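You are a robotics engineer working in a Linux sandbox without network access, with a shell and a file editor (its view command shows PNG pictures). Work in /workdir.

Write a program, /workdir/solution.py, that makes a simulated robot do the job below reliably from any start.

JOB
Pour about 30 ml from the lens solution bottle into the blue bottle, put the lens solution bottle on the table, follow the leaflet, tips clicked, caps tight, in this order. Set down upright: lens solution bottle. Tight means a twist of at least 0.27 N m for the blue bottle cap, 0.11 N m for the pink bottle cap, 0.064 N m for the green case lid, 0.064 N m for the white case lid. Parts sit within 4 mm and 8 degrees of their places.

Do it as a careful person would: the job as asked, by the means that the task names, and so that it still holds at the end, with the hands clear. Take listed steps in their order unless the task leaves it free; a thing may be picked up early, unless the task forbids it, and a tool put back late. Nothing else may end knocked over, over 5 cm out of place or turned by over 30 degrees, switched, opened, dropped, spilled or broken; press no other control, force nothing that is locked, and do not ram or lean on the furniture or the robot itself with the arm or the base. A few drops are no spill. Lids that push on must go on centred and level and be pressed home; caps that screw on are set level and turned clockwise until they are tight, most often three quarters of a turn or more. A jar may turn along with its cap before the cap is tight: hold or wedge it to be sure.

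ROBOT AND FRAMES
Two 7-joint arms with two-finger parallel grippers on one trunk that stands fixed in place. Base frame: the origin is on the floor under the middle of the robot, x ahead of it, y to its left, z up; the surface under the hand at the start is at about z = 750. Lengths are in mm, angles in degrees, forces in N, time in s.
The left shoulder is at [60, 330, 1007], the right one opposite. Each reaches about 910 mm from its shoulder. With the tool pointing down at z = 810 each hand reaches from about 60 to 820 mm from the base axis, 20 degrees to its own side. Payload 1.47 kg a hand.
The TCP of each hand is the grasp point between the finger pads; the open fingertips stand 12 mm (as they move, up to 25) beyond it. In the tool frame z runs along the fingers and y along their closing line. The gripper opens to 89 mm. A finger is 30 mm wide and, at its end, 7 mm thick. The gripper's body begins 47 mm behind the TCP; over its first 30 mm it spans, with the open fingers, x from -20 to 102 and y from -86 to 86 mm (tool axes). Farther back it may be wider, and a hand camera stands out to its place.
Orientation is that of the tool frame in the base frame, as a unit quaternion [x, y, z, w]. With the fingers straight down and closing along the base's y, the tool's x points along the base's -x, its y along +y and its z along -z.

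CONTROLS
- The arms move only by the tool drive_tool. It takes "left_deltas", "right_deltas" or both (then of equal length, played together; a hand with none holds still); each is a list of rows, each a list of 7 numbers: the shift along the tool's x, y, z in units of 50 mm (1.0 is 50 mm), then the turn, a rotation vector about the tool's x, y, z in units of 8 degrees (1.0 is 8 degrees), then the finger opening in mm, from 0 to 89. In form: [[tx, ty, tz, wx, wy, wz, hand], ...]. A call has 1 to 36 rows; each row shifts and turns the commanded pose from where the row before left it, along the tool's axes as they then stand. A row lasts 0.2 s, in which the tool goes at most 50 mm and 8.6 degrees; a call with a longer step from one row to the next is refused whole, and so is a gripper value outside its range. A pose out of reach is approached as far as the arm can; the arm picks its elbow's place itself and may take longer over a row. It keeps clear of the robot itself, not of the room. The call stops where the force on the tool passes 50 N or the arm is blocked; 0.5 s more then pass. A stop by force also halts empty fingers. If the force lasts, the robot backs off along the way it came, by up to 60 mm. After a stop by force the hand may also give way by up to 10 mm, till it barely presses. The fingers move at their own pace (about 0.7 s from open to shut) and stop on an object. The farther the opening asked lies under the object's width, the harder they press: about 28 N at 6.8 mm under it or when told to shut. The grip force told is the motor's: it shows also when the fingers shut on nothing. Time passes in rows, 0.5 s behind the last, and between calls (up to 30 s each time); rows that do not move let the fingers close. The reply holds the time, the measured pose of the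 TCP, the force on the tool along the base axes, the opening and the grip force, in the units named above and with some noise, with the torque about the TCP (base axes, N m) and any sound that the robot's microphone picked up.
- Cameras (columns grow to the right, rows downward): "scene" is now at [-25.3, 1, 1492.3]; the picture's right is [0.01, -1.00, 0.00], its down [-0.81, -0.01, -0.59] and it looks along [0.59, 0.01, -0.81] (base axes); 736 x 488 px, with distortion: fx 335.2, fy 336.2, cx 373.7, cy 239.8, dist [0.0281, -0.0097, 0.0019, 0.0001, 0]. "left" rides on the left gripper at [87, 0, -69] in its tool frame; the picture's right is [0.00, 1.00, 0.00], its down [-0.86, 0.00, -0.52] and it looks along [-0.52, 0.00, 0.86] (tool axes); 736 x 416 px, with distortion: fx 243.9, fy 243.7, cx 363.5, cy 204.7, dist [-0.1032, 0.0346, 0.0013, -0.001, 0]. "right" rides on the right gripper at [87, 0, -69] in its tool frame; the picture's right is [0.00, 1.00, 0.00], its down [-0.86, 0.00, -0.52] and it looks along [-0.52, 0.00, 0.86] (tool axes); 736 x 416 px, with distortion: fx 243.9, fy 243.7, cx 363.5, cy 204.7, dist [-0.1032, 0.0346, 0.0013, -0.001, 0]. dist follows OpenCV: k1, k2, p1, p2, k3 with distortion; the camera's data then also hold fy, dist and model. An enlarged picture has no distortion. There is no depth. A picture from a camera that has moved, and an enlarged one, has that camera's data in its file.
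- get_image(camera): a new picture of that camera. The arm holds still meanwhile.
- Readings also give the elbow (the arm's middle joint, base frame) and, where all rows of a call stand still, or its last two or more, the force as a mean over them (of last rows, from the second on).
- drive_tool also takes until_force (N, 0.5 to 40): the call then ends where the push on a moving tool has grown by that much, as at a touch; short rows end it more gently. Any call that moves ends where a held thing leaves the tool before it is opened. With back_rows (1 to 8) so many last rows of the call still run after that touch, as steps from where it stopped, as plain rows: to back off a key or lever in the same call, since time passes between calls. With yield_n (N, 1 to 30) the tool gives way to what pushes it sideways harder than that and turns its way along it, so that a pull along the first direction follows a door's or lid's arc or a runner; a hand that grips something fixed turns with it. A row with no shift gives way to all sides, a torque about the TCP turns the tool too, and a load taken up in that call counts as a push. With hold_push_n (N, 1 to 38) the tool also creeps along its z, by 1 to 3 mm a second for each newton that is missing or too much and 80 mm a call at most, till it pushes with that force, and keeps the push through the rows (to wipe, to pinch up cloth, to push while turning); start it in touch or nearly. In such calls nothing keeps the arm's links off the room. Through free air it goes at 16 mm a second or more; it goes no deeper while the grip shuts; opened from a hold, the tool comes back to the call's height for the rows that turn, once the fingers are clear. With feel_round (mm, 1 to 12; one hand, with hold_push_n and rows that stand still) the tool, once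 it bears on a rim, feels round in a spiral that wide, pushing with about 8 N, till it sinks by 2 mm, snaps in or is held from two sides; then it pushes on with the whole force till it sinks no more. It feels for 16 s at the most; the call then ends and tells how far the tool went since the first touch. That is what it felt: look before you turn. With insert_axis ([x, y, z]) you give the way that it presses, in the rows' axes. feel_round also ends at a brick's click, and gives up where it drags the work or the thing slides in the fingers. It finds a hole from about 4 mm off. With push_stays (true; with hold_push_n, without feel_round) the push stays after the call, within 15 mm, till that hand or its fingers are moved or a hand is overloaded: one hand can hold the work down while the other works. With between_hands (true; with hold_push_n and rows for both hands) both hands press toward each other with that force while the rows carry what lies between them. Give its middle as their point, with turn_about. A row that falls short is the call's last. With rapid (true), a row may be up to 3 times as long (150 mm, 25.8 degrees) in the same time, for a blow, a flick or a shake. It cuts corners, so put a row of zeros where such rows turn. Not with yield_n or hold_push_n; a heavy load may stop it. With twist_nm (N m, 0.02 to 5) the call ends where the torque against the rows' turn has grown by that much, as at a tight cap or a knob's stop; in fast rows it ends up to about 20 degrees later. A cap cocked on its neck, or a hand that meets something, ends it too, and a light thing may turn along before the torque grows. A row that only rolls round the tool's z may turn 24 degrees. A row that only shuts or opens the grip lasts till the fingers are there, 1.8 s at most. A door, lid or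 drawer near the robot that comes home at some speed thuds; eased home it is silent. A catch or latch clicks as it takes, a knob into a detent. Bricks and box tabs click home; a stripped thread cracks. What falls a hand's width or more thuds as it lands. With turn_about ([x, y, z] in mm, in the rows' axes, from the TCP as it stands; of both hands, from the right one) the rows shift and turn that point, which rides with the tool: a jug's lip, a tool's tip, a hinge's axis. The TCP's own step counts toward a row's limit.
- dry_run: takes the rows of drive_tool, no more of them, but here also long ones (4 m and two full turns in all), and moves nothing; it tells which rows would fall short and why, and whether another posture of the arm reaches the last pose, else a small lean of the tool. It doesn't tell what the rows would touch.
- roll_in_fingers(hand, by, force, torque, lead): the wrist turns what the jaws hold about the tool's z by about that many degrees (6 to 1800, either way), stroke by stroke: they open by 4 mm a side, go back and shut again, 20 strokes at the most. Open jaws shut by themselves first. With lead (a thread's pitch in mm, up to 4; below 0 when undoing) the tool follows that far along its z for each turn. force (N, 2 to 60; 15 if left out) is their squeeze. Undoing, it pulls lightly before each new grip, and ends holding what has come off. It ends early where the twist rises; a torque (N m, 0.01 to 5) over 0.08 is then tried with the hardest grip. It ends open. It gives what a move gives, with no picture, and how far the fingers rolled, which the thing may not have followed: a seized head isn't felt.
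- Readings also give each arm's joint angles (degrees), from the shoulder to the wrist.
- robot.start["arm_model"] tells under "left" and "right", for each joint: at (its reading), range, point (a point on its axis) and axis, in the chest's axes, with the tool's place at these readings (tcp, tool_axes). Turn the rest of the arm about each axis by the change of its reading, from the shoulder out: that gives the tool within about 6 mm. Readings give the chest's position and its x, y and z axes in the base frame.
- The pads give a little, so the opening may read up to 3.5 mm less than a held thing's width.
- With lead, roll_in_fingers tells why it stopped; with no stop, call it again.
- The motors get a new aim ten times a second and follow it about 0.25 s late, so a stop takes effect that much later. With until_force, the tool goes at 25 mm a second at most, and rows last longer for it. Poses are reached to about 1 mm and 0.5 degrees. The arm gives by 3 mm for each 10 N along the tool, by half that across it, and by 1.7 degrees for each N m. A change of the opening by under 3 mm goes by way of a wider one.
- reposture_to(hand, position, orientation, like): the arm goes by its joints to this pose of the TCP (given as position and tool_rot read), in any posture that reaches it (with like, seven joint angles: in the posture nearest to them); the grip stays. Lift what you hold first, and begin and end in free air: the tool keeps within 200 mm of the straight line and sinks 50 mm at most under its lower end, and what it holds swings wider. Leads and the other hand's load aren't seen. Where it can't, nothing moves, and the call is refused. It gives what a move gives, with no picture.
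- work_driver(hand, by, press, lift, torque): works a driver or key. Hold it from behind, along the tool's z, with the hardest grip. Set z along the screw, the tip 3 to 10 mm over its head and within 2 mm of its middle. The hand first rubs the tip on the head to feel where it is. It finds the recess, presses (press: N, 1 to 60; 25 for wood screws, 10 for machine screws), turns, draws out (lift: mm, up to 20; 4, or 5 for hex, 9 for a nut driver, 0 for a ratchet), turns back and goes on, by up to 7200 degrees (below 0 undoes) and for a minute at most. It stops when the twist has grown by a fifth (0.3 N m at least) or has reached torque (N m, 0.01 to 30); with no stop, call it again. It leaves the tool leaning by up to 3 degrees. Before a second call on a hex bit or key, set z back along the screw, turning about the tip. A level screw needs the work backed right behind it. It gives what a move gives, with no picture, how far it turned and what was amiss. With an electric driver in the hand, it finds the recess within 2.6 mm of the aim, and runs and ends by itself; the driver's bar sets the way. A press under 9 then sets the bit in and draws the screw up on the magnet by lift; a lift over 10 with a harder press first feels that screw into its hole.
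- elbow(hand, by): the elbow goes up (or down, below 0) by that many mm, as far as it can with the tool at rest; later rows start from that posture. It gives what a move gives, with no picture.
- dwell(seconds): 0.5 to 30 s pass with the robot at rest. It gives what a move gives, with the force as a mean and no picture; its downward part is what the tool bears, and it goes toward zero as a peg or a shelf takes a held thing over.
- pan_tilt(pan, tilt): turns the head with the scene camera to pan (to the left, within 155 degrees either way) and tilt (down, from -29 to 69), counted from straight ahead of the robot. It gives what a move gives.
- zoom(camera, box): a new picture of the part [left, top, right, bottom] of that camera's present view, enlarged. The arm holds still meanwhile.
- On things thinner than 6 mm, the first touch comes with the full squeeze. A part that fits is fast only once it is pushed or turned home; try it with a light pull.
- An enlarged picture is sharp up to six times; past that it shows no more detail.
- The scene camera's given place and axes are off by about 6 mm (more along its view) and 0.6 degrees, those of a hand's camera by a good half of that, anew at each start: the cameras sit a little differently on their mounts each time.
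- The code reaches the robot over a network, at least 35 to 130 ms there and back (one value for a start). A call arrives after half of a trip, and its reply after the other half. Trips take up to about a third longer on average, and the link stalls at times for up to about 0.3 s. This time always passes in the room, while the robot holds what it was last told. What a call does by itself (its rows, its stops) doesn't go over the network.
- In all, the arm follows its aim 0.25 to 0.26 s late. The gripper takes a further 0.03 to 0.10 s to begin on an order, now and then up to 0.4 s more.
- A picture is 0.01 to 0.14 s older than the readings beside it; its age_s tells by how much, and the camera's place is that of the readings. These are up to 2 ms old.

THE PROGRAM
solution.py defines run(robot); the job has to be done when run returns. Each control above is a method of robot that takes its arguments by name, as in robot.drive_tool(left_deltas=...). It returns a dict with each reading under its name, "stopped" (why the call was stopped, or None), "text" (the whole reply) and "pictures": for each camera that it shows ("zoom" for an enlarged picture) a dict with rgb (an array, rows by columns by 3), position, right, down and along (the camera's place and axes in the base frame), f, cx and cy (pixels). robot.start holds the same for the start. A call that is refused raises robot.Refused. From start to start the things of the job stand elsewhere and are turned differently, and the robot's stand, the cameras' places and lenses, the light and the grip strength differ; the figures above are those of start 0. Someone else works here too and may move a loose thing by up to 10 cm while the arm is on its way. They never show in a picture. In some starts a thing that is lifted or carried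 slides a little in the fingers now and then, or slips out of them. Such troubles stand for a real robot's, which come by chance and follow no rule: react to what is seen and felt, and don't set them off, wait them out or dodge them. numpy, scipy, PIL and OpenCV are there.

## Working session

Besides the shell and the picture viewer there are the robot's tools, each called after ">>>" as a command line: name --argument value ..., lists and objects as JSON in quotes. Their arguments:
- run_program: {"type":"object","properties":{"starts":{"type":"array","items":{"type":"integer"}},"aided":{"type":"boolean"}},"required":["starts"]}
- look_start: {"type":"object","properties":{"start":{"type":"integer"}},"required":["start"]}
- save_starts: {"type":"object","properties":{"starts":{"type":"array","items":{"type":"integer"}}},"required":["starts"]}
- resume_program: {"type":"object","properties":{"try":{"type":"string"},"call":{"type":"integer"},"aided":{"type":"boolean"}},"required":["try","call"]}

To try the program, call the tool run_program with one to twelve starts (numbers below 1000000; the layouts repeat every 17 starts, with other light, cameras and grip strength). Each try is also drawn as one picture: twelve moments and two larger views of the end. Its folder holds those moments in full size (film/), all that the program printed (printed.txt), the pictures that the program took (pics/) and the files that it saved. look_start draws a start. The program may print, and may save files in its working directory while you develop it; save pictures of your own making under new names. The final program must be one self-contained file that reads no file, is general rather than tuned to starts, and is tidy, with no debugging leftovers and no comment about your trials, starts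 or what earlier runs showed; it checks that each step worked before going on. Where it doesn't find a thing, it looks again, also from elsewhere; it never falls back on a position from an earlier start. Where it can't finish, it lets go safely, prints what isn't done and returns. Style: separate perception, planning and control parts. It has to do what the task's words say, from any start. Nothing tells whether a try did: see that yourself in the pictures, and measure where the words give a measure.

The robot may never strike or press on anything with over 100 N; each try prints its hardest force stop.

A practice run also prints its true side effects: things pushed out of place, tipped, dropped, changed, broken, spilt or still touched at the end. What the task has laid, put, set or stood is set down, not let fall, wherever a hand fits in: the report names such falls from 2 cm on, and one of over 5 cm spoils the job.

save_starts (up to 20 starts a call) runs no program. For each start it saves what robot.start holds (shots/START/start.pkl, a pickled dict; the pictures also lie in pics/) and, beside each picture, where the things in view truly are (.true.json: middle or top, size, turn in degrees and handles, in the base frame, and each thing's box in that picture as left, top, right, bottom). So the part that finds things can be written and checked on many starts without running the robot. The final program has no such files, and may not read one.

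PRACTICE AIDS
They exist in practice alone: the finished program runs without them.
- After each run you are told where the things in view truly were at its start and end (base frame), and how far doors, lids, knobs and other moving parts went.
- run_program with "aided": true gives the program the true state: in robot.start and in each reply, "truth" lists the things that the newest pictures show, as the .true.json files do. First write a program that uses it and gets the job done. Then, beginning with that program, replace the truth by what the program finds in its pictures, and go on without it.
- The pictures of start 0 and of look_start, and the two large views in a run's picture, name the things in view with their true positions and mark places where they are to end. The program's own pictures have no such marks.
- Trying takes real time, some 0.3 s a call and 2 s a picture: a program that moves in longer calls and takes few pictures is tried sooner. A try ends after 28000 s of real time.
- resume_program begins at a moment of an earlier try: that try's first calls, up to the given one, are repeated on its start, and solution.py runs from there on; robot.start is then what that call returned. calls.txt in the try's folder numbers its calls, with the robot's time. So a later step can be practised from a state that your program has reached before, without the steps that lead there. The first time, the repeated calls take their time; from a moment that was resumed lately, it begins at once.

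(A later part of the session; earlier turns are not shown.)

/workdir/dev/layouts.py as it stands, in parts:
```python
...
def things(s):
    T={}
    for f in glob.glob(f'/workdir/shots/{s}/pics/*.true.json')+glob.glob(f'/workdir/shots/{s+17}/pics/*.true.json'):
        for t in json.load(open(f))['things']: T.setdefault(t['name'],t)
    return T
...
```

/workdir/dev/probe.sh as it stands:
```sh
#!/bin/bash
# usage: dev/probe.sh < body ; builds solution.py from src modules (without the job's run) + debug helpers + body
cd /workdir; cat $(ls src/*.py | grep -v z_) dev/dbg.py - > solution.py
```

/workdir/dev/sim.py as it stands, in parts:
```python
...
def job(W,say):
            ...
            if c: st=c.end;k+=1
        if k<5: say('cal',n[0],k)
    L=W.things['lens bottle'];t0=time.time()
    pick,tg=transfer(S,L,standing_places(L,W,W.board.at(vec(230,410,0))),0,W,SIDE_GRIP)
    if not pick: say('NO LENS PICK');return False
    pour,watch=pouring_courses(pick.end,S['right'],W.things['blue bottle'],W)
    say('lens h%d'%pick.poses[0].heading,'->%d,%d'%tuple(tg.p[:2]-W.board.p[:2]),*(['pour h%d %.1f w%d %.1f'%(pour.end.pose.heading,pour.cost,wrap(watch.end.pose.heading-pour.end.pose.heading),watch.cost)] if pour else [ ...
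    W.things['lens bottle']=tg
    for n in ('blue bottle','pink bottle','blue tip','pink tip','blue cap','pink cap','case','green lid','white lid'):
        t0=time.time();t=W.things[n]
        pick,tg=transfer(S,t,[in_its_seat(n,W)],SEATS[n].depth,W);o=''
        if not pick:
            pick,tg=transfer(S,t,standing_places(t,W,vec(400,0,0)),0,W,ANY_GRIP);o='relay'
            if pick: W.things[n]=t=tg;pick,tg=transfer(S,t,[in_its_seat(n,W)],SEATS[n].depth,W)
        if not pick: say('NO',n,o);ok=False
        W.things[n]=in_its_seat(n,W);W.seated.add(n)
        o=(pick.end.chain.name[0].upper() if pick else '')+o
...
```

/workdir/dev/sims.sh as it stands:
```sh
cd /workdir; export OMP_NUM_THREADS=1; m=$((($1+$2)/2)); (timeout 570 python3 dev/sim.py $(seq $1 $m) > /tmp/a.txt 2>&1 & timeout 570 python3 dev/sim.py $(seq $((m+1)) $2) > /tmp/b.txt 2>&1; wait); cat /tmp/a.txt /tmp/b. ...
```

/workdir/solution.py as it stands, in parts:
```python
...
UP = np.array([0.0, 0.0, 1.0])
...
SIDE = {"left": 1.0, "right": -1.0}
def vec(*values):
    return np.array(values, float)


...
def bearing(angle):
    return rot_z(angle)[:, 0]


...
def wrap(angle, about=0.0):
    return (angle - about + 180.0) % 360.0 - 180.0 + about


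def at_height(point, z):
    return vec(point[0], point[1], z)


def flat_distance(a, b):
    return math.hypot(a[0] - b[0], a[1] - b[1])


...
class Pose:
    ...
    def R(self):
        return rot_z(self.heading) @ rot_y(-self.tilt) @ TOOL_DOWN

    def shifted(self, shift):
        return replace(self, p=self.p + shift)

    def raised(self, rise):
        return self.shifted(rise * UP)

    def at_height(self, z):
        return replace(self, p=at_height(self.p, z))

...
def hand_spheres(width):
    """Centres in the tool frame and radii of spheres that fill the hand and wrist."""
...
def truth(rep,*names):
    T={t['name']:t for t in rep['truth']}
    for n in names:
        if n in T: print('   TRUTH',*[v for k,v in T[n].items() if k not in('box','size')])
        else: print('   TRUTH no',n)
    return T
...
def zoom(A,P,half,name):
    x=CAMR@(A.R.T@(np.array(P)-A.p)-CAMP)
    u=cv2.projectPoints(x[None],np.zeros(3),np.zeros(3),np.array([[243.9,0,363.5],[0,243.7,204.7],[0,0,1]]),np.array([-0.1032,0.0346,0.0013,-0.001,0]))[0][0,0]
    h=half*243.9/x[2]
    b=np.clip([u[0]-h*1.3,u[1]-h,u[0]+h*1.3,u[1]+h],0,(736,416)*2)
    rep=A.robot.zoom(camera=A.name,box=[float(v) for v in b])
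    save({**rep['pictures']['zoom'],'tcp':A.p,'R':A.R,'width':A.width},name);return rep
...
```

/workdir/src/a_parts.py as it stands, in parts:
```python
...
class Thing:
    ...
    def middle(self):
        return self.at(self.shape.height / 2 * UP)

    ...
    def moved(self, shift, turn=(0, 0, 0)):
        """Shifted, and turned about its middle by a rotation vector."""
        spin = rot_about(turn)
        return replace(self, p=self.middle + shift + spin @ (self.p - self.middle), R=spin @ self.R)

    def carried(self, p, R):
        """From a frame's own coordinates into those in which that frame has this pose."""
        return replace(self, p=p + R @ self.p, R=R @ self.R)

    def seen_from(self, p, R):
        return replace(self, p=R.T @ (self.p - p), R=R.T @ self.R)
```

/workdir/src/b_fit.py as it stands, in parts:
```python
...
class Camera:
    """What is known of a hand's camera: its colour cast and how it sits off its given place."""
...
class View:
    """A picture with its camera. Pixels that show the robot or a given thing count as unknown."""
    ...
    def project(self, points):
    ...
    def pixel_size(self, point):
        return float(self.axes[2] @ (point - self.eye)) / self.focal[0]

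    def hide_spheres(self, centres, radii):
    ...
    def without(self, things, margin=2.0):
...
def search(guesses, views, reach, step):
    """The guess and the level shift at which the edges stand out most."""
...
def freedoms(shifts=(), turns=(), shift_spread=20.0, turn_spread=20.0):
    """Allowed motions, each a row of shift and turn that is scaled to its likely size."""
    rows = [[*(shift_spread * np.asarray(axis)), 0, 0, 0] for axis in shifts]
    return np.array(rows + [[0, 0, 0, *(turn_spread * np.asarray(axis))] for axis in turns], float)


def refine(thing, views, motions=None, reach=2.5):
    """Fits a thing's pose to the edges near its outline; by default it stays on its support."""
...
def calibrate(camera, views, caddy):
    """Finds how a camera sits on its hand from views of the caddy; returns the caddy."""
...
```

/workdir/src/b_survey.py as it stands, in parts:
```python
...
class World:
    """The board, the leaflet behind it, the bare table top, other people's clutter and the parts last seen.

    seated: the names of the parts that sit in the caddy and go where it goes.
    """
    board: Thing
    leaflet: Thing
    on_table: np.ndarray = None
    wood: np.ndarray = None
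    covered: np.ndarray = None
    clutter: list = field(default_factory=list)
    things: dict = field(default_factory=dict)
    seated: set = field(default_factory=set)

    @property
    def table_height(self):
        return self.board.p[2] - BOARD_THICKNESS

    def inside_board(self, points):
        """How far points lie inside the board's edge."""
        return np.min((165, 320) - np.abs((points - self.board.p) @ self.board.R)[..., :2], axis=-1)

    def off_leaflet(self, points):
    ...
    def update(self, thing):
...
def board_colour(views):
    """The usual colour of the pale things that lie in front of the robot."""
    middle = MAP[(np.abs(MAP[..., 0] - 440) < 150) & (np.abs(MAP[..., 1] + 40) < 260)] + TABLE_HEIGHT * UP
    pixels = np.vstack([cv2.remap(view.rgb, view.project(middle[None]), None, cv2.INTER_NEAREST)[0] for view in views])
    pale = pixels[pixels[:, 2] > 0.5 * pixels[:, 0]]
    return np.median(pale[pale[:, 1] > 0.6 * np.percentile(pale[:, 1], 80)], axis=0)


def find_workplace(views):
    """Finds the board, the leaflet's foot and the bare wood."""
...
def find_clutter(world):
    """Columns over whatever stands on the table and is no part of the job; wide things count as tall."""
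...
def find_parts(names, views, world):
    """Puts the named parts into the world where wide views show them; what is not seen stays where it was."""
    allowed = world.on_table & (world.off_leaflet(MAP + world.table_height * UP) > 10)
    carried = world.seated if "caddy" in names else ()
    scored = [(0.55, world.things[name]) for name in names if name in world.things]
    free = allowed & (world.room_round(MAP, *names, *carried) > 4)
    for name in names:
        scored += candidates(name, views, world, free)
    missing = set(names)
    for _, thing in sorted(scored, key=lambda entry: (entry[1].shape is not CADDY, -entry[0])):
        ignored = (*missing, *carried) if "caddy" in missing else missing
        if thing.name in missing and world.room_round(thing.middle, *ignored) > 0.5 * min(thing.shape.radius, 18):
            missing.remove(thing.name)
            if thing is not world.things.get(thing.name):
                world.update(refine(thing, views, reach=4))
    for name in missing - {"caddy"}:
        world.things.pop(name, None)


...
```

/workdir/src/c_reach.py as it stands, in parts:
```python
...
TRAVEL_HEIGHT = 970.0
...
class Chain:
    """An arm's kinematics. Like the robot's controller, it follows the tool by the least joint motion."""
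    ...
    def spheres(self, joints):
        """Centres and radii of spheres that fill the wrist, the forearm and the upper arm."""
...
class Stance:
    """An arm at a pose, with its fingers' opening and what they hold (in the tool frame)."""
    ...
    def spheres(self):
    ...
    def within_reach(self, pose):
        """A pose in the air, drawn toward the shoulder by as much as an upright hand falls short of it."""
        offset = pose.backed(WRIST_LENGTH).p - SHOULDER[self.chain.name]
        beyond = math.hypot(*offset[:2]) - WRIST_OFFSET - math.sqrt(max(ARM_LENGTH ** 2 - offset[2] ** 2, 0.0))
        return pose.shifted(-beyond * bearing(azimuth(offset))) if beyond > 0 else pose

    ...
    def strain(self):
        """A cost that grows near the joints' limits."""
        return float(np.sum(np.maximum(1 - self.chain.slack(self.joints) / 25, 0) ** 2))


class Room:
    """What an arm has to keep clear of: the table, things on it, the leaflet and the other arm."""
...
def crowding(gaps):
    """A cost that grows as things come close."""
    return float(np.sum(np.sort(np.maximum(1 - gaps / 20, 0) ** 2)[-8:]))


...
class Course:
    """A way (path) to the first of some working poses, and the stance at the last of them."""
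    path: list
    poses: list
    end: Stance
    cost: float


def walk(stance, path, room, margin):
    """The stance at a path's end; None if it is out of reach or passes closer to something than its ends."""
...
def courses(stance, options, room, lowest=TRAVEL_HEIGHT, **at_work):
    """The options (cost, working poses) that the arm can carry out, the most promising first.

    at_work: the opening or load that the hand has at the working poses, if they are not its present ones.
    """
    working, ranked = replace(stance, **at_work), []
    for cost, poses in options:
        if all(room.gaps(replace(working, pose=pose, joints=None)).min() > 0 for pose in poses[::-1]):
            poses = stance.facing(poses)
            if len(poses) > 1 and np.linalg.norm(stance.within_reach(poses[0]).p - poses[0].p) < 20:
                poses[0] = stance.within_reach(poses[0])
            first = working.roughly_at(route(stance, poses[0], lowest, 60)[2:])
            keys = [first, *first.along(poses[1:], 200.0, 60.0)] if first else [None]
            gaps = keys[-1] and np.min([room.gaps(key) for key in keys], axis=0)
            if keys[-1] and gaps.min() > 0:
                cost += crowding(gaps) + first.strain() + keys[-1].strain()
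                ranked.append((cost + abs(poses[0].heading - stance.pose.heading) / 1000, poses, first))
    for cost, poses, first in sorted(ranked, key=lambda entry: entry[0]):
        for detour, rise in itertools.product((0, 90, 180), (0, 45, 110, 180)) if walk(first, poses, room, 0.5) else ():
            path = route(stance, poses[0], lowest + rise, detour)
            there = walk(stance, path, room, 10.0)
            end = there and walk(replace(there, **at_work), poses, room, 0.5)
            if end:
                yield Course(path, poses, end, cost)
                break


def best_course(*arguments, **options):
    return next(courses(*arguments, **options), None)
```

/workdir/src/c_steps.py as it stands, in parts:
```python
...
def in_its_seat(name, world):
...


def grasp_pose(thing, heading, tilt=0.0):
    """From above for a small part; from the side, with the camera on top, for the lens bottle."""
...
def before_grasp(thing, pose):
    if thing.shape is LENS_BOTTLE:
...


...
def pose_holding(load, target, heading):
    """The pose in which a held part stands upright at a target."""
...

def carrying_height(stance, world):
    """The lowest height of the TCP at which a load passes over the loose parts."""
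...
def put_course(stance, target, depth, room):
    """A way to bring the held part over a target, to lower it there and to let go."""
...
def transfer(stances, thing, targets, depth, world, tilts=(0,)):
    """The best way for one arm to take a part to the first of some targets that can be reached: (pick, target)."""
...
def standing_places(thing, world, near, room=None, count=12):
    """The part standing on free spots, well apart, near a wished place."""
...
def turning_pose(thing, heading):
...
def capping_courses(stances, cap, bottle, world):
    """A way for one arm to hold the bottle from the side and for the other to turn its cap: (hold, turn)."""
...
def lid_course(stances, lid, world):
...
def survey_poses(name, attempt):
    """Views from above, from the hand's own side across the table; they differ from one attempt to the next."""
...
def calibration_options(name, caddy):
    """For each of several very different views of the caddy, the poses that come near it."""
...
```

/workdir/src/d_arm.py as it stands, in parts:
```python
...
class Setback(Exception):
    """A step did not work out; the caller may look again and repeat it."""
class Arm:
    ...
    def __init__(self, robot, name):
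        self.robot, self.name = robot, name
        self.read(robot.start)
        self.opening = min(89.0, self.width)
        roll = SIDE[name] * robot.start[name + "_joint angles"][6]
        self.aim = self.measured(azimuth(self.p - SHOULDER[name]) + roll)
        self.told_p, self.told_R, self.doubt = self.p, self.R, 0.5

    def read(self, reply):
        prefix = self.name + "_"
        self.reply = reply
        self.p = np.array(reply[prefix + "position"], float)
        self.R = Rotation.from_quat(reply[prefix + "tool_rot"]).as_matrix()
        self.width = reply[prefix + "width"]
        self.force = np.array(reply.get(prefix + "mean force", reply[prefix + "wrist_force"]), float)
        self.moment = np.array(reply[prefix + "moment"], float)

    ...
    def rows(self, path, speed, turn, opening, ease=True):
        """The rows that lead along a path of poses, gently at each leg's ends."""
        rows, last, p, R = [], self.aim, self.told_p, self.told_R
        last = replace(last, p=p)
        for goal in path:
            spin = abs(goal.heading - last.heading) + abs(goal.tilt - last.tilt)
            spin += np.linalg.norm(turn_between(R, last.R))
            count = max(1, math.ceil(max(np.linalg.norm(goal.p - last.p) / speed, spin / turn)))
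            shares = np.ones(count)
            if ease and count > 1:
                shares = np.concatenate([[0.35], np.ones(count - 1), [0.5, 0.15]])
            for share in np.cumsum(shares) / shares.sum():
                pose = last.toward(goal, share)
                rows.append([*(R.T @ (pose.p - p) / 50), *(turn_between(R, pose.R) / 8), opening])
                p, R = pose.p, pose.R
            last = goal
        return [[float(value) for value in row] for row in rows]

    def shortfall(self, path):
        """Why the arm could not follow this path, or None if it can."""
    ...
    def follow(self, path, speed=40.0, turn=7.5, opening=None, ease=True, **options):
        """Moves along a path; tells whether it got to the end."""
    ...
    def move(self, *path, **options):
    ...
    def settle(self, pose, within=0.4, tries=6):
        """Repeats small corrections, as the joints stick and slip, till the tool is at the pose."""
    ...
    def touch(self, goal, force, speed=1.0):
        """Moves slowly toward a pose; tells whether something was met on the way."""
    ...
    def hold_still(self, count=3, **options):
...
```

```bash
cd /workdir && python3 - <<'E'
p='src/d_arm.py';s=open(p).read()
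s=s.replace('''        self.width = reply[prefix + "width"]
''','''        self.width, self.joints = reply[prefix + "width"], vec(*reply[prefix + "joint angles"])
''')
s=s.replace('''            count = max(1, math.ceil(max(np.linalg.norm(goal.p - last.p) / speed, spin / turn)))
''','''            count = math.ceil(max(np.linalg.norm(goal.p - last.p) / speed, spin / turn, goal is path[-1]))
''')
s=s.replace('''        self.opening = min(89.0, self.width)
''','''        self.opening = min(OPEN, self.width)
''')
s+='''

class Hand(Arm):
    """An arm with its camera and with the part that it holds (load, in the tool frame)."""

    def __init__(self, robot, name):
        super().__init__(robot, name)
        self.chain, self.camera, self.load = Chain(robot.start, name), Camera(), None
        self.first_view, self.first_p, self.first_R = View(robot.start["pictures"][name], self.camera), self.p, self.R

    @property
    def stance(self):
        return Stance(self.chain, self.aim, self.joints, min(self.width, OPEN), self.load)

    @property
    def held(self):
        return self.load.carried(self.p, self.R)

    def view_of(self, picture):
        centres, radii = hand_spheres(round(min(self.width, OPEN)))
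        return View(picture, self.camera, (self.p + centres @ self.R.T, radii))

    def glance(self):
        return self.view_of(self.robot.get_image(camera=self.name)["pictures"][self.name])

    def look(self, point, radius):
        """An enlarged picture of what lies round a point."""
        as_at_first = self.first_p + self.first_R @ self.R.T @ (point - self.p)
        centre, half = self.first_view.project(as_at_first), radius / self.first_view.pixel_size(as_at_first)
        box = np.clip([centre - half * vec(1.3, 1), centre + half * vec(1.3, 1)], 0, self.first_view.rgb.shape[1::-1])
        if np.min(box[1] - box[0]) < 12:
            raise Setback(f"the {self.name} camera cannot see the place")
        return self.view_of(self.robot.zoom(camera=self.name, box=box.ravel().tolist())["pictures"]["zoom"])

    def travel(self, path, **options):
        """A longer move, checked with the robot beforehand and slower with a bottle in the hand."""
        reason = self.shortfall(path)
        if reason:
            raise Setback(reason)
        if self.load and self.load.shape in (BOTTLE, LENS_BOTTLE):
            options.update(speed=24.0, turn=6.0)
        self.move(*path, **options)

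    def untwist(self):
        """Takes the parked arm back to its usual posture."""
        if np.abs(self.joints - PARKED_JOINTS).max() > 10:
            pose = PARKED[self.name]
            self.read(self.robot.reposture_to(hand=self.name, position=pose.p.tolist(), like=PARKED_JOINTS.tolist(),
                                              orientation=Rotation.from_matrix(pose.R).as_quat().tolist()))
            self.aim = pose
            self.told_p, self.told_R, self.doubt = pose.p, pose.R, 2.0
'''
open(p,'w').write(s)

p='src/b_survey.py';s=open(p).read()
s=s.replace("scored = [(0.55, world.things[name]) for name in names if name in world.things]","scored = [(0.55 if thing.match else 0.0, thing) for thing in world.others() if thing.name in names]")
s=s.replace("    seated: the names of the parts that sit in the caddy and go where it goes.\n","    seated: the names of the parts that sit in the caddy and go where it goes.\n    attempt: how often the present step has failed, which makes the plans vary.\n")
s=s.replace("    seated: set = field(default_factory=set)\n","    seated: set = field(default_factory=set)\n    attempt: int = 0\n")
s+='''

def unobstructed(view, thing, others):
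    """The view without the things that may hide a part of this one."""
    reach = np.linalg.norm(thing.middle - view.eye)
    return view.without([other for other in others if other.top[2] > thing.p[2] + 9 and other.shape is not CADDY
                         and np.linalg.norm(other.top - view.eye) < reach + 0.5 * thing.shape.radius])


def locate(thing, view, reach):
    """A part close to where it is expected, fitted to a near view."""
    turns = (0,) if thing.shape.round and thing.lean < 5 else (-8, -4, 0, 4, 8) if reach > 5 else (0,)
    coarse = search([thing.moved(0, turn * UP) for turn in turns], [view], reach, 1.0 if reach < 10 else 1.5)
    return refine(coarse, [view])


def locate_in_hand(load, view, p, R):
    """A held part, which may have slid or swung between the pads; in the tool frame."""
    held = load.carried(p, R)
    motions = np.vstack([freedoms([R[:, 0], R[:, 2]], [R[:, 1]], 6.0, 10.0), freedoms([R[:, 1]], [R[:, 0]], 0.4, 0.4)])
    fits = [refine(held, [view], motions)]
    if fits[0].match < 0.85 * load.match:
        fits += [refine(held.moved(-slide * UP, swing * R[:, 1]), [view], motions)
                 for slide in (0, 4, 8, 13) for swing in (-20, -8, 0, 8, 20)]
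    return max(fits, key=lambda fit: fit.match).seen_from(p, R)
'''
open(p,'w').write(s)
p='src/c_reach.py';s=open(p).read()
s=s.replace('''    working, ranked = replace(stance, **at_work), []
''','''    working, ranked = replace(stance, **at_work), []
    attempt = room.world.attempt if room.world else 0
    chance = np.random.default_rng(attempt)
''')
s=s.replace("cost += crowding(gaps) + first.strain() + keys[-1].strain()","cost += crowding(gaps) + first.strain() + keys[-1].strain() + chance.uniform(0, 0.3 * attempt)")
open(p,'w').write(s)
E
cat > src/e_handling.py <<'E'


# =============================================================================
# Control: looking, taking and putting down with two hands
# =============================================================================

class Handling:
    """The two hands, what they know of the world, and the moves that all steps are made of."""

    def __init__(self, robot):
        self.robot = robot
        self.hands = {name: Hand(robot, name) for name in SIDE}
        self.world = None

    def other(self, hand):
        return next(other for other in self.hands.values() if other is not hand)

    def stances(self):
        return {name: hand.stance for name, hand in self.hands.items()}

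    def room(self, hand, *ignored):
        return Room(self.world, self.other(hand).stance, ignored)

    def thing(self, name):
        if name not in self.world.things:
            raise Setback(f"the {name} was not found")
        return self.world.things[name]

    # ----- Moving

    def start_course(self, course):
        """Takes the course's hand to its first working pose."""
        if course is None:
            raise Setback("no arm has a clear way")
        hand = self.hands[course.end.chain.name]
        hand.travel(course.path, opening=None if hand.load else course.width)
        return hand

    def go(self, hand, pose, *ignored):
        lowest = carrying_height(hand.stance, self.world) if hand.load else TRAVEL_HEIGHT
        self.start_course(best_course(hand.stance, [(0, [pose])], self.room(hand, *ignored), lowest))

    def check_way(self, hand, path, *ignored):
        if not walk(hand.stance, path, self.room(hand, *ignored), 0.5):
            raise Setback(f"there is no room for the {hand.name} hand")

    def park(self, hand):
        if flat_distance(hand.p, PARKED[hand.name].p) > 20:
            self.go(hand, PARKED[hand.name])
        hand.untwist()
        if hand.opening != OPEN:
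            hand.grip(OPEN)

    def park_empty_hands(self):
        for hand in sorted(self.hands.values(), key=lambda hand: -hand.p[2]):
            if not hand.load:
                self.park(hand)

    # ----- Looking

    def survey(self, attempt):
        """Looks over the whole table and finds the parts that are neither held nor seated."""
        views = []
        for hand in self.hands.values():
            own = [hand.glance().without([hand.held])] if hand.load else []
            for pose in () if hand.load else survey_poses(hand.name, attempt):
                course = best_course(hand.stance, [(0, [pose])], self.room(hand), pose.p[2])
                if course:
                    own.append(self.start_course(course).glance())
            for view in own:
                view.hide_spheres(*self.other(hand).stance.spheres())
            if not self.world:
                hand.camera.board_colour = board_colour(own)
            if not hand.load:
                self.park(hand)
            views += own
        world = self.world or find_workplace(views)
        if world.board.match < 0.2:
            raise Setback("the work board was not found")
        held = [hand.load.name for hand in self.hands.values() if hand.load]
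        find_parts([name for name in PARTS if name not in (*held, *world.seated)], views, world)
        if not self.world:
            world.clutter = find_clutter(world)
        self.world = world

    def calibrate_camera(self, hand):
        caddy, views = self.thing("caddy"), []
        for options in calibration_options(hand.name, caddy):
            course = best_course(hand.stance, options, self.room(hand))
            if course:
                views.append(unobstructed(self.start_course(course).look(caddy.top, 95), caddy, self.world.others()))
        self.park(hand)
        camera = copy.copy(hand.camera)
        caddy = calibrate(hand.camera, views, caddy) if len(views) > 2 else replace(caddy, match=0.0)
        if caddy.match < 0.5 or min(refine(caddy, [view], reach=1.0).match for view in views) < 0.4:
            hand.camera.shift, hand.camera.twist = camera.shift, camera.twist
            self.world.update(replace(self.thing("caddy"), match=0.0))
            raise Setback("the views of the caddy do not agree")
        self.world.update(caddy)

    def locate(self, hand, name, reach):
        """Takes a close look at a part where it was last seen."""
        thing = self.thing(name)
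        view = hand.look(thing.middle, max(1.2 * thing.shape.radius, 0.55 * thing.shape.height) + reach + 5)
        view.hide_spheres(*self.other(hand).stance.spheres())
        others = self.world.others(name) + [hand.held for hand in self.hands.values() if hand.load]
        found = locate(thing, unobstructed(view, thing, others), reach)
        if found.match < (0.35 if thing.shape in (BOTTLE, LENS_BOTTLE) else 0.55):
            self.world.update(replace(thing, match=0.0))
            raise Setback(f"the {name} is not where it was")
        return self.world.update(found)

    def see_load(self, hand):
        held = hand.held
        view = hand.look(held.middle, max(held.shape.radius, 0.5 * held.shape.height) + 14)
        return locate_in_hand(hand.load, view, hand.p, hand.R)

    # ----- Taking and putting down

    def take(self, course, name):
        """Picks up a part along a planned course; returns the hand."""
        hand = self.start_course(course)
        heading, tilt = course.end.pose.heading, course.end.pose.tilt
        thing = self.locate(hand, name, 18)
        pose = grasp_pose(thing, heading, tilt)
        before = hand.stance.within_reach(before_grasp(thing, pose))
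        self.check_way(hand, [before, pose], name)
        hand.move(before, speed=15.0)
        if hand.touch(pose, 6.0, speed=5.0):
            hand.move(before, speed=10.0)
            raise Setback(f"the fingers met something at the {name}")
        try:
            thing = self.locate(hand, name, 4)
            pose = grasp_pose(thing, heading, tilt)
            hand.settle(pose, within=0.7)
            self.close_on(hand, thing)
        except Setback:
            hand.move(before, speed=10.0)
            raise
        load = thing.seen_from(hand.p, hand.R)
        hand.load = load.moved(-load.at(GRIPS[load.shape].height * UP) * (0, 1, 0))
        del self.world.things[name]
        hand.move(pose.raised(30), speed=8.0)
        return hand

    def close_on(self, hand, thing):
        grip, opening = GRIPS[thing.shape], hand.opening
        if abs(hand.grip(0.0) - grip.held) > 3.0:
            hand.grip(opening)
            raise Setback(f"the fingers did not close on the {thing.name}")

    def let_go(self, hand):
        """Opens the fingers and draws them clear of the part."""
        thing = self.world.update(hand.held)
        hand.load = None
        hand.grip(GRIPS[thing.shape].release)
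        hand.move(hand.stance.within_reach(before_grasp(thing, hand.aim)), speed=10.0)

    def put_down(self, hand, targets):
        """Stands the held part on the first of some free places that the hand can reach."""
        for target in targets:
            course = put_course(hand.stance, target, 0.0, self.room(hand))
            if course:
                break
        else:
            raise Setback(f"there is no place for the {hand.load.name}")
        self.start_course(course)
        hand.load = self.see_load(hand)
        pose = pose_holding(hand.load, target, hand.aim.heading)
        hand.move(pose.raised(12), speed=10.0)
        if not hand.touch(pose.raised(-12), 3.0):
            raise Setback(f"the {target.name} did not meet the table")
        target = replace(target, p=at_height(hand.held.p, target.p[2]), match=1.0)
        self.let_go(hand)
        self.world.update(target)
        self.locate(hand, target.name, 8)

    def move_part(self, name, targets, tilts=ANY_GRIP):
        course, target = transfer(self.stances(), self.thing(name), targets, 0.0, self.world, tilts)
        hand = self.take(course, name)
        self.put_down(hand, [target, *targets])
        self.park(hand)
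E
cat > src/f_assembly.py <<'E'


# =============================================================================
# Control: the steps of the leaflet
# =============================================================================

PECKS = [np.zeros(3)] + [reach * bearing(angle) for reach in (0.9, 1.8) for angle in (0, 180, 90, 270)]
TIGHT = {"blue cap": 0.27, "pink cap": 0.11, "green lid": 0.064, "white lid": 0.064}


class Assembly(Handling):
    """Seats the parts in the caddy and screws the caps and lids tight."""

    def fetch(self, name):
        """Takes a part in a hand that can bring it to its seat, if need be by way of the board's middle."""
        for hand in self.hands.values():
            if hand.load:
                return hand
        for _ in range(2):
            thing = self.thing(name)
            course, _ = transfer(self.stances(), thing, [in_its_seat(name, self.world)], SEATS[name].depth, self.world)
            if course:
                return self.take(course, name)
            self.move_part(name, standing_places(thing, self.world, vec(400, 0, 0)))
        raise Setback(f"no arm can bring the {name} to its place")

    def seat(self, name):
        seat = SEATS[name]
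        hand = self.fetch(name)
        self.start_course(put_course(hand.stance, in_its_seat(name, self.world), seat.depth, self.room(hand)))
        heading, over = hand.aim.heading, hand.aim
        hand.move(over.shifted(-12 * bearing(heading)), speed=10.0)
        self.locate(hand, "caddy", 12)
        if seat.base != "caddy":
            self.locate(hand, seat.base, 4)
        self.see_load(hand)
        target = in_its_seat(name, self.world)
        self.insert(hand, pose_holding(hand.load, target, heading), seat)
        self.let_go(hand)
        self.world.update(replace(target, match=1.0))
        self.world.seated.add(name)
        self.locate(hand, name, 4)
        self.park(hand)

    def insert(self, hand, pose, seat):
        """Lowers the part by touch; where it catches on a rim, tries again a little to the side."""
        for offset in PECKS:
            entry = pose.shifted(offset).raised(seat.depth + 2.5)
            hand.move(entry.raised(2), speed=8.0)
            hand.settle(entry)
            hand.touch(pose.shifted(offset).raised(-4 - 0.3 * seat.push), seat.push, speed=1.5)
            if hand.p[2] < pose.p[2] + 2.0:
                return
            hand.move(hand.aim.at_height(entry.p[2]), speed=5.0)
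        hand.move(entry.raised(30), speed=8.0)
        raise Setback(f"the {hand.load.name} does not go in")

    def tighten_cap(self, name):
        bottle = self.thing(name.replace("cap", "bottle"))
        hold, turn = capping_courses(self.stances(), self.thing(name), bottle, self.world)
        holder = self.start_course(hold)
        self.locate(holder, name, 8)
        shift = (self.thing(name).p - bottle.p) * (1, 1, 0)
        before, pose = (pose.shifted(shift) for pose in hold.poses)
        holder.move(before, speed=10.0)
        try:
            if holder.touch(pose, 6.0, speed=4.0):
                raise Setback(f"the fingers met something at the {bottle.name}")
            holder.settle(pose, within=0.6)
            self.close_on(holder, bottle)
            self.screw(name, turn)
        finally:
            holder.grip(hold.width)
            holder.move(before, speed=10.0)
        self.park_empty_hands()

    def tighten_lid(self, name):
        self.screw(name, lid_course(self.stances(), self.thing(name), self.world))
        self.park_empty_hands()

    def screw(self, name, course):
        """Turns a cap or lid clockwise, stroke by stroke, till it is well past the twist that counts as tight."""
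        hand = self.start_course(course)
        thing = self.locate(hand, name, 6)
        first, last = course.poses[1].heading, course.poses[-1].heading
        start, before = turning_pose(thing, first), hand.aim
        try:
            hand.move(start.raised(before.p[2] - start.p[2] - 20), speed=10.0)
            if hand.touch(start, 6.0, speed=3.0):
                raise Setback(f"the fingers met something at the {name}")
            hand.settle(start)
            turned, twist = 0.0, 0.0
            while twist < TIGHT[name] * 1.3 + 0.07 and turned < 900:
                self.close_on(hand, thing)
                twist = self.stroke(hand, start.turned(last - first).raised(-1.5), TIGHT[name] * 1.3 + 0.07, twist)
                turned += first - hand.aim.heading
                hand.grip(course.width)
                hand.move(start, ease=False)
        finally:
            hand.grip(course.width)
            hand.move(before, speed=10.0)
        self.locate(hand, name, 4)

    def stroke(self, hand, end, wanted, twist):
        """One clockwise stroke, quick while the thread runs free and in small steps after; returns the twist."""
        if twist < 0.05:
            hand.follow([end], ease=False, twist_nm=0.08)
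            twist = self.twist(hand)
        while twist < wanted and hand.aim.heading > end.heading + 1:
            hand.move(replace(end, heading=max(hand.aim.heading - 2.5, end.heading)), ease=False)
            twist = self.twist(hand)
        return twist

    def twist(self, hand):
        readings = [hand.moment[2]]
        while np.mean(readings) > 0.04 and len(readings) < 3:
            hand.hold_still(1)
            readings.append(hand.moment[2])
        return np.mean(readings)
E
python3 - <<'E'
p='/workdir/src/c_reach.py';s=open(p).read()
s=s.replace('''    """A way (path) to the first of some working poses, and the stance at the last of them."""
    path: list
    poses: list
''','''    """A way (path) to the first of some working poses, the opening there, and the stance at the end."""
    path: list
    poses: list
    width: float
''').replace("yield Course(path, poses, end, cost)","yield Course(path, poses, end.width, end, cost)")
open(p,'w').write(s)
E
cat > dev/dbg.py <<'E'


import pickle,time
np.set_printoptions(precision=2,suppress=True,linewidth=200)
TN={'caddy':'travel caddy','case':'twin case','lens bottle':'lens solution bottle','blue bottle':'blue bottle','pink bottle':'pink bottle','blue cap':'blue bottle cap','pink cap':'pink bottle cap','blue tip':'blue dropper tip','pink tip':'pink dropper tip','green lid':'green case lid','white lid':'white case lid'}
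SKIP=('time','left_','right_','chest','head')
def notes(rep): return [l[:150] for l in rep['text'].split('\n') if not l.startswith(SKIP) and 'joints allow' not in l and not l.startswith(('pictures','truth'))]
class D: t=0;n=0;truth={};last=None;calls=0;file=None;keep=True
def log(*a):
    D.file=D.file or open('log.txt','w');print('%4.0f c%d'%(D.t,D.calls),*a,file=D.file,flush=True)
class Spy:
    def __init__(s,robot): s.r=robot;s.start=robot.start;s.Refused=robot.Refused
    def __getattr__(s,k):
        def call(**kw):
            rep=getattr(s.r,k)(**kw);D.calls+=1;D.t=rep.get('time',D.t)
            if rep.get('truth'): D.truth={t['name']:t for t in rep['truth']}
            if k not in('zoom','get_image','dry_run'):
                n=[x for x in notes(rep) if 'changed by as much' not in x and 'twist' not in x and 'torque' not in x]
                if n and k!='dwell': log('   !',k,*n)
            return rep
        return call
def tr(name):
    t=D.truth.get(TN[name]);return t and (np.array(t['centre']),t['yaw'],t['tilt'])
def cmp(thing):
    t=tr(thing.name)
    return 'm%.2f'%thing.match+(' at %s err %s lean %.0f/%d'%(thing.middle,thing.middle-t[0],thing.lean,t[2])+('' if thing.shape.round else ' yaw %.1f'%wrap(thing.yaw-t[1])) if t else ' at %s'%thing.middle)
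def plain(t): return t and (t.name,t.p,t.R,t.match)
def wrap_fn(cls,name,after=None,before=None):
    f=getattr(cls,name) if cls else globals()[name]
    def g(*a,**k):
        if before: before(*a,**k)
        try: r=f(*a,**k)
        except Setback as e:
            if not getattr(e,'told',0): log('   SETBACK in',name,e);e.told=1
            raise
        if after: after(r,*a,**k)
        return r
    setattr(cls,name,g) if cls else globals().__setitem__(name,g)
def keep(view,hand,picture):
    D.n+=1;J=D.job
    pickle.dump({**picture,'rgb':None,'png':cv2.imencode('.png',picture['rgb'][:,:,::-1])[1],'tcp':hand.p,'R':hand.R,'width':hand.width,'hand':hand.name,'truth':list(D.truth.values()),'t':D.t,
      'camera':(hand.camera.board_colour,hand.camera.shift,hand.camera.twist),'things':[plain(t) for t in J.world.others()] if J.world else [],'load':plain(hand.load),
      'other':(lambda o:(o.p,o.R,o.width,plain(o.load),o.stance.spheres()))(J.other(hand))},open('v%03d.pk'%D.n,'wb'))
wrap_fn(Hand,'view_of',keep)
wrap_fn(Handling,'__init__',lambda r,s,robot:setattr(D,'job',s))
wrap_fn(None,'locate',lambda r,t,v,reach:log(' v%d'%D.n,'see',t.name,cmp(r),'moved %.1f'%flat_distance(r.p,t.p)))
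wrap_fn(Handling,'see_load',lambda r,s,h:log(' v%d'%D.n,'load',cmp(r.carried(h.p,h.R)),'slide',r.middle-h.load.middle,'believed',cmp(h.held)[-36:]))
wrap_fn(Handling,'survey',lambda r,s,a:log('survey',*['%s %s/%.2f'%(n,'%.0f'%flat_distance(t.middle,tr(n)[0]) if tr(n) else '?',t.match) for n,t in s.world.things.items()],len(s.world.clutter)))
wrap_fn(Handling,'calibrate_camera',lambda r,s,h:log('cal',h.name,h.camera.shift,h.camera.twist,cmp(s.world.things['caddy'])))
wrap_fn(Handling,'take',None,lambda s,c,n:log('take',n,c and '%s h%.0f t%.0f cost %.1f'%(c.end.chain.name,c.end.pose.heading,c.end.pose.tilt,c.cost)))
wrap_fn(Handling,'close_on',lambda r,s,h,t:h.load is None and t.name not in s.world.seated and log('  grip',h.width,h.reply[h.name+'_grip_force'],h.force))
wrap_fn(Handling,'put_down',None,lambda s,h,t:log('put_down',h.load.name))
wrap_fn(Arm,'touch',lambda r,h,g,*a,**k:log('  touch',r,'short',h.p-g.p,'F',h.force))
wrap_fn(Assembly,'insert',lambda r,s,h,p,seat:log('  inserted',h.p-p.p))
wrap_fn(Assembly,'screw',None,lambda s,n,c:log('screw',n,c and '%s h%.0f..%.0f'%(c.end.chain.name,c.poses[1].heading,c.end.pose.heading)))
wrap_fn(Assembly,'stroke',lambda r,s,h,e,*a:(r>.04 or np.linalg.norm(h.force)>8) and log('  stroke %.3f'%r,'left %.0f'%(h.aim.heading-e.heading),'F',h.force,'w',h.width))
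for _n in('travel','move','look'): wrap_fn(Hand,_n)
for _n in('start_course','check_way','locate','thing'): wrap_fn(Handling,_n)
E
dev/probe.sh <<'E'
def run(robot):
    J=Assembly(Spy(robot))
    for h in J.hands.values(): h.untwist()
    J.survey(0)
    for h in J.hands.values(): J.calibrate_camera(h)
    steps=[(J.seat,n) for n in('blue bottle','pink bottle','blue tip','pink tip','blue cap','pink cap')]+[(J.tighten_cap,'blue cap'),(J.tighten_cap,'pink cap'),(J.seat,'case'),(J.seat,'green lid'),(J.tighten_lid,'green lid'),(J.seat,'white lid'),(J.tighten_lid,'white lid')]
    for f,n in steps:
        for a in range(3):
            try:
                J.world.attempt=a
                if a: J.park_empty_hands();J.survey(a)
                if f!=J.seat or n not in J.world.seated: f(n)
                break
            except Setback as e: log('SETBACK',n,e)
        else: print('gave up',n);return
E
python3 -c "exec(open('/workdir/solution.py').read())"
```

```text
(no output)
```

>>> run_program --starts '[6,2,5]' --aided true

```text
start 6: the program ran to its end; ended at 705 s after 444 calls; force stops 0; side effects: none; picture: runs/028_start6/film.png
truly, at the start (base frame, mm): lens solution bottle middle [385.0, 372.0, 828.0], turned -132.0 degrees; blue bottle middle [511.0, 87.0, 796.0], turned 46.0 degrees; table top [665.0, 80.0, 750.0], turned -90.0 degrees; travel caddy middle [317.0, -65.0, 772.0], turned -118.0 degrees; pink bottle middle [496.0, -308.0, 796.0], turned -132.0 degrees; twin case middle [479.0, 17.0, 767.0], turned 34.0 degrees; blue dropper tip middle [285.0, 215.0, 770.0], turned 165.0 degrees; blue bottle cap middle [515.0, 146.0, 775.0], turned 18.0 degrees; pink dropper tip middle [505.0, -194.0, 770.0], turned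 8.0 degrees; pink bottle cap middle [332.0, -276.0, 775.0], turned 1.0 degrees; green case lid middle [332.0, 249.0, 764.0], turned -67.0 degrees; white case lid middle [424.0, -104.0, 764.0], turned -80.0 degrees; cream work board middle [415.0, -55.0, 754.0], turned -89.0 degrees; lens solution bottle flip lid middle [523.0, 446.0, 771.0], turned to -0.0 degrees (shut 0.0, open 150.0); lens solution bottle cap middle [523.0, 445.0, 759.0], turned -72.0 degrees; leaflet middle [715.0, -70.0, 883.0], turned -94.0 degrees
truly, at the end (base frame, mm): lens solution bottle middle [385.0, 372.0, 828.0], turned -132.0 degrees; blue bottle middle [355.0, -43.0, 800.0], turned 46.0 degrees; table top [665.0, 80.0, 750.0], turned -90.0 degrees; travel caddy middle [318.0, -66.0, 772.0], turned -118.0 degrees; pink bottle middle [320.0, -110.0, 800.0], turned -63.0 degrees; twin case middle [479.0, 17.0, 767.0], turned 34.0 degrees; blue bottle cap middle [355.0, -43.0, 842.0], turned -64.0 degrees; pink bottle cap middle [320.0, -110.0, 846.0], turned 1.0 degrees; green case lid middle [332.0, 249.0, 764.0], turned -67.0 degrees; white case lid middle [424.0, -104.0, 764.0], turned -80.0 degrees; cream work board middle [415.0, -55.0, 754.0], turned -89.0 degrees; leaflet middle [715.0, -70.0, 883.0], turned -94.0 degrees
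truly, parts that move: lens solution bottle flip lid turns from 0 (shut) to 150 (open) degrees: -0 at the start, -0 to -0 on the way, -0 at the end
gave up blue cap

start 2: the program ran to its end; ended at 811 s after 504 calls; force stops 0; side effects: set pink cap is still touched; set lid green is still touched; picture: runs/028_start2/film.png
truly, at the start (base frame, mm): lens solution bottle middle [447.0, 423.0, 828.0], turned 104.0 degrees; blue bottle middle [367.0, 107.0, 796.0], turned -66.0 degrees; table top [665.0, 80.0, 750.0], turned -90.0 degrees; travel caddy middle [383.0, -11.0, 772.0], turned 97.0 degrees; pink bottle middle [443.0, -317.0, 796.0], turned -21.0 degrees; twin case middle [526.0, -16.0, 767.0], turned -19.0 degrees; blue dropper tip middle [522.0, -73.0, 770.0], turned -28.0 degrees; blue bottle cap middle [520.0, 150.0, 775.0], turned -36.0 degrees; pink dropper tip middle [296.0, -254.0, 770.0], turned 76.0 degrees; pink bottle cap middle [368.0, -167.0, 775.0], turned 93.0 degrees; green case lid middle [342.0, 243.0, 764.0], turned 123.0 degrees; white case lid middle [545.0, 46.0, 764.0], turned 35.0 degrees; cream work board middle [411.0, -23.0, 754.0], turned -92.0 degrees
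truly, at the end (base frame, mm): lens solution bottle middle [447.0, 423.0, 828.0], turned 104.0 degrees; blue bottle middle [362.0, -50.0, 800.0], turned -15.0 degrees; table top [665.0, 80.0, 750.0], turned -90.0 degrees; travel caddy middle [380.0, -11.0, 772.0], turned 96.0 degrees; pink bottle middle [354.0, 27.0, 800.0], turned -59.0 degrees; twin case middle [407.0, -8.0, 788.0], turned 96.0 degrees; blue bottle cap middle [362.0, -50.0, 842.0], turned -109.0 degrees; pink bottle cap middle [354.0, 30.0, 842.0], turned 2.0 degrees; green case lid middle [347.0, 29.0, 866.0], turned 74.0 degrees; white case lid middle [524.0, 108.0, 764.0], turned 36.0 degrees; cream work board middle [411.0, -23.0, 754.0], turned -92.0 degrees; leaflet middle [732.0, 8.0, 883.0], turned -95.0 degrees
truly, parts that move: lens solution bottle flip lid turns from 0 (shut) to 150 (open) degrees: -0 at the start, -0 to -0 on the way, -0 at the end
gave up green lid

start 5: the program ran to its end; ended at 821 s after 499 calls; force stops 0; side effects: set lid green is still touched; picture: runs/028_start5/film.png
truly, at the start (base frame, mm): lens solution bottle middle [488.0, 308.0, 828.0], turned 126.0 degrees; blue bottle middle [366.0, -18.0, 796.0], turned -46.0 degrees; table top [715.0, -20.0, 750.0], turned -90.0 degrees; travel caddy middle [459.0, -80.0, 772.0], turned 85.0 degrees; pink bottle middle [618.0, -169.0, 796.0], turned -74.0 degrees; twin case middle [571.0, 181.0, 767.0], turned 160.0 degrees; blue dropper tip middle [463.0, 62.0, 770.0], turned 66.0 degrees; blue bottle cap middle [535.0, 89.0, 775.0], turned -92.0 degrees; pink dropper tip middle [352.0, -371.0, 770.0], turned -31.0 degrees; pink bottle cap middle [562.0, -224.0,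 775.0], turned 99.0 degrees; green case lid middle [474.0, 165.0, 764.0], turned 175.0 degrees; white case lid middle [431.0, -270.0, 764.0], turned 90.0 degrees; cream work board middle [476.0, -89.0, 754.0], turned -93.0 degrees
truly, at the end (base frame, mm): lens solution bottle middle [483.0, 316.0, 828.0], turned 126.0 degrees; blue bottle middle [433.0, -117.0, 800.0], turned -7.0 degrees; table top [715.0, -20.0, 750.0], turned -90.0 degrees; travel caddy middle [459.0, -81.0, 772.0], turned 84.0 degrees; pink bottle middle [442.0, -41.0, 800.0], turned -126.0 degrees; twin case middle [540.0, 82.0, 767.0], turned 115.0 degrees; blue bottle cap middle [433.0, -117.0, 842.0], turned -176.0 degrees; pink bottle cap middle [442.0, -41.0, 842.0], turned 8.0 degrees; green case lid middle [481.0, -116.0, 841.0], turned -115.0 degrees; white case lid middle [431.0, -270.0, 764.0], turned 90.0 degrees; cream work board middle [476.0, -89.0, 754.0], turned -93.0 degrees; leaflet middle [809.0, -102.0, 883.0], turned -79.0 degrees
truly, parts that move: lens solution bottle flip lid turns from 0 (shut) to 150 (open) degrees: -0 at the start, -0 to -0 on the way, -0 at the end
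gave up green lid
```

```bash
cd /workdir && cut -c1-175 runs/028_start6/log.txt | sed -n '1,30p'; echo ...; cut -c1-175 runs/028_start6/log.txt | grep -n -A100 'screw blue' | cut -d- -f2- | head -48
```

```text
  53 c27 survey caddy 4/0.52 white lid 3/0.49 pink tip 4/0.40 lens bottle 1/0.31 pink cap 4/0.47 blue cap 3/0.38 blue tip 5/0.34 pink bottle 6/0.37 green lid 2/0.42 case 4/0.3
  93 c46 cal left [-1.62  0.76 -2.05] [-0.08  0.03 -0.37] m0.87 at [315.95 -64.65 771.23] err [-1.05  0.35 -0.77] lean 0/0 yaw 0.9
 128 c64 cal right [0.25 2.01 3.68] [-0.26  0.14  0.36] m0.88 at [317.77 -64.75 771.88] err [ 0.77  0.25 -0.12] lean 0/0 yaw 0.1
 128 c64 take blue bottle left h60 t0 cost 0.1
 134 c67  v17 see blue bottle m0.86 at [510.04  88.17 796.  ] err [-0.96  1.17  0.  ] lean 0/0 moved 3.7
 138 c69   touch False short [ 0.06  0.73 -0.85] F [ 0.4  0.5 -0.3]
 138 c70  v18 see blue bottle m0.85 at [510.31  87.81 796.  ] err [-0.69  0.81  0.  ] lean 0/0 moved 0.4
 141 c72   grip 34.7 27.7 [ 0.03  0.05 -0.02]
 149 c77  v19 see caddy m0.89 at [315.85 -64.76 771.88] err [-1.15  0.24 -0.12] lean 0/0 yaw 1.0 moved 1.9
 149 c78  v20 load m0.72 at [347.18 -50.82 860.3 ] err [0.18 2.18 1.3 ] lean 6/0 slide [ 0.89 -1.18 -1.59] believed 7 ] err [ 0.74  0.82 -0.3 ] lean 0/0
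 156 c83   touch True short [ 0.52  0.25 25.32] F [-0.2 -0.4  0.4]
 160 c87   touch True short [-0.28 -0.05 25.32] F [0.  0.1 0.8]
 169 c96   touch True short [ 0.12  0.35 26.12] F [ 2.  -0.5  0.6]
 176 c102   touch True short [ 0.92 -0.85 25.22] F [0.5 0.1 0.4]
 184 c111   touch True short [ 0.62  0.25 25.52] F [0.3 0.7 0.1]
 195 c120   touch True short [-0.18 -0.25  5.22] F [-0.5 -0.1  0.4]
 195 c120   inserted [ 1.62 -0.25  0.02]
 199 c123  v21 see blue bottle m0.44 at [352.76 -41.03 799.88] err [-1.24  0.97 -0.12] lean 0/0 moved 0.1
 207 c127 take pink bottle right h0 t0 cost 0.0
 212 c130  v22 see pink bottle m0.80 at [ 497.91 -307.72  796.  ] err [1.91 0.28 0.  ] lean 0/0 moved 4.1
 216 c132   touch False short [-0.71 -1.28  0.45] F [ 0.  -0.7  0. ]
 216 c133  v23 see pink bottle m0.80 at [ 498.1  -307.96  796.  ] err [2.1  0.04 0.  ] lean 0/0 moved 0.3
 221 c138   grip 35.2 27.8 [ 0.01 -0.01  0.09]
 228 c143  v24 see caddy m0.85 at [317.54 -64.79 771.88] err [ 1.54  0.21 -0.12] lean 0/0 yaw -0.7 moved 1.7
 228 c144  v25 load m0.87 at [ 314.98 -119.36  860.28] err [1.98 2.64 2.28] lean 6/0 slide [ 0.64  1.15 -1.98] believed 58.3 ] err [0.69 2.42 0.3 ] lean 0/0
 233 c147   touch True short [-0.    0.62 25.31] F [ 0.3 -0.1  0.1]
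 238 c151   touch True short [-0.7   0.52 25.61] F [-0.5  1.1  0.7]
 247 c158   touch True short [0.2  0.22 5.41] F [-0.3 -0.5  0.5]
 247 c158   inserted [-0.7   0.22  0.21]
 251 c161  v26 see pink bottle m0.50 at [ 319.49 -109.82  799.88] err [ 1.49  0.18 -0.12] lean 0/0 moved 1.2
...
96..-156
 454 c302  v52 see blue cap m0.85 at [355.43 -42.93 845.88] err [ 0.43  1.07 -0.12] lean 0/0 moved 0.9
 458 c304   touch False short [-0.43 -0.57  0.25] F [ 0.5 -0.2 -0.3]
 535 c366   stroke 0.470 left 35 F [-5.03 -1.78  2.57] w 32.0
 542 c371  v53 see blue cap m0.49 at [354.8  -44.07 845.88] err [-0.2  -1.07  3.88] lean 0/0 moved 1.3
 542 c371    SETBACK in locate the blue cap is not where it was
 545 c373 SETBACK blue cap the blue cap is not where it was
 612 c406 survey caddy 2/0.85 white lid 2/0.74 lens bottle 2/0.37 green lid 3/0.53 case 2/0.48 blue bottle 1/0.45 pink bottle 2/0.53 blue tip 2/0.99 pink tip 2/0.91 blue cap 0
 628 c410  v60 see blue cap m0.49 at [358.62 -37.13 845.88] err [3.62 5.87 3.88] lean 0/0 moved 6.6
 628 c410    SETBACK in locate the blue cap is not where it was
 628 c410 SETBACK blue cap the blue cap is not where it was
 689 c440 survey caddy 2/0.85 white lid 2/0.76 lens bottle 1/0.35 green lid 3/0.55 case 1/0.44 blue bottle 1/0.45 pink bottle 2/0.53 blue tip 2/0.99 pink tip 2/0.91 blue cap 0
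 705 c444  v67 see blue cap m0.48 at [358.57 -36.76 845.88] err [3.57 6.24 3.88] lean 0/0 moved 6.9
 705 c444    SETBACK in locate the blue cap is not where it was
 705 c444 SETBACK blue cap the blue cap is not where it was
```

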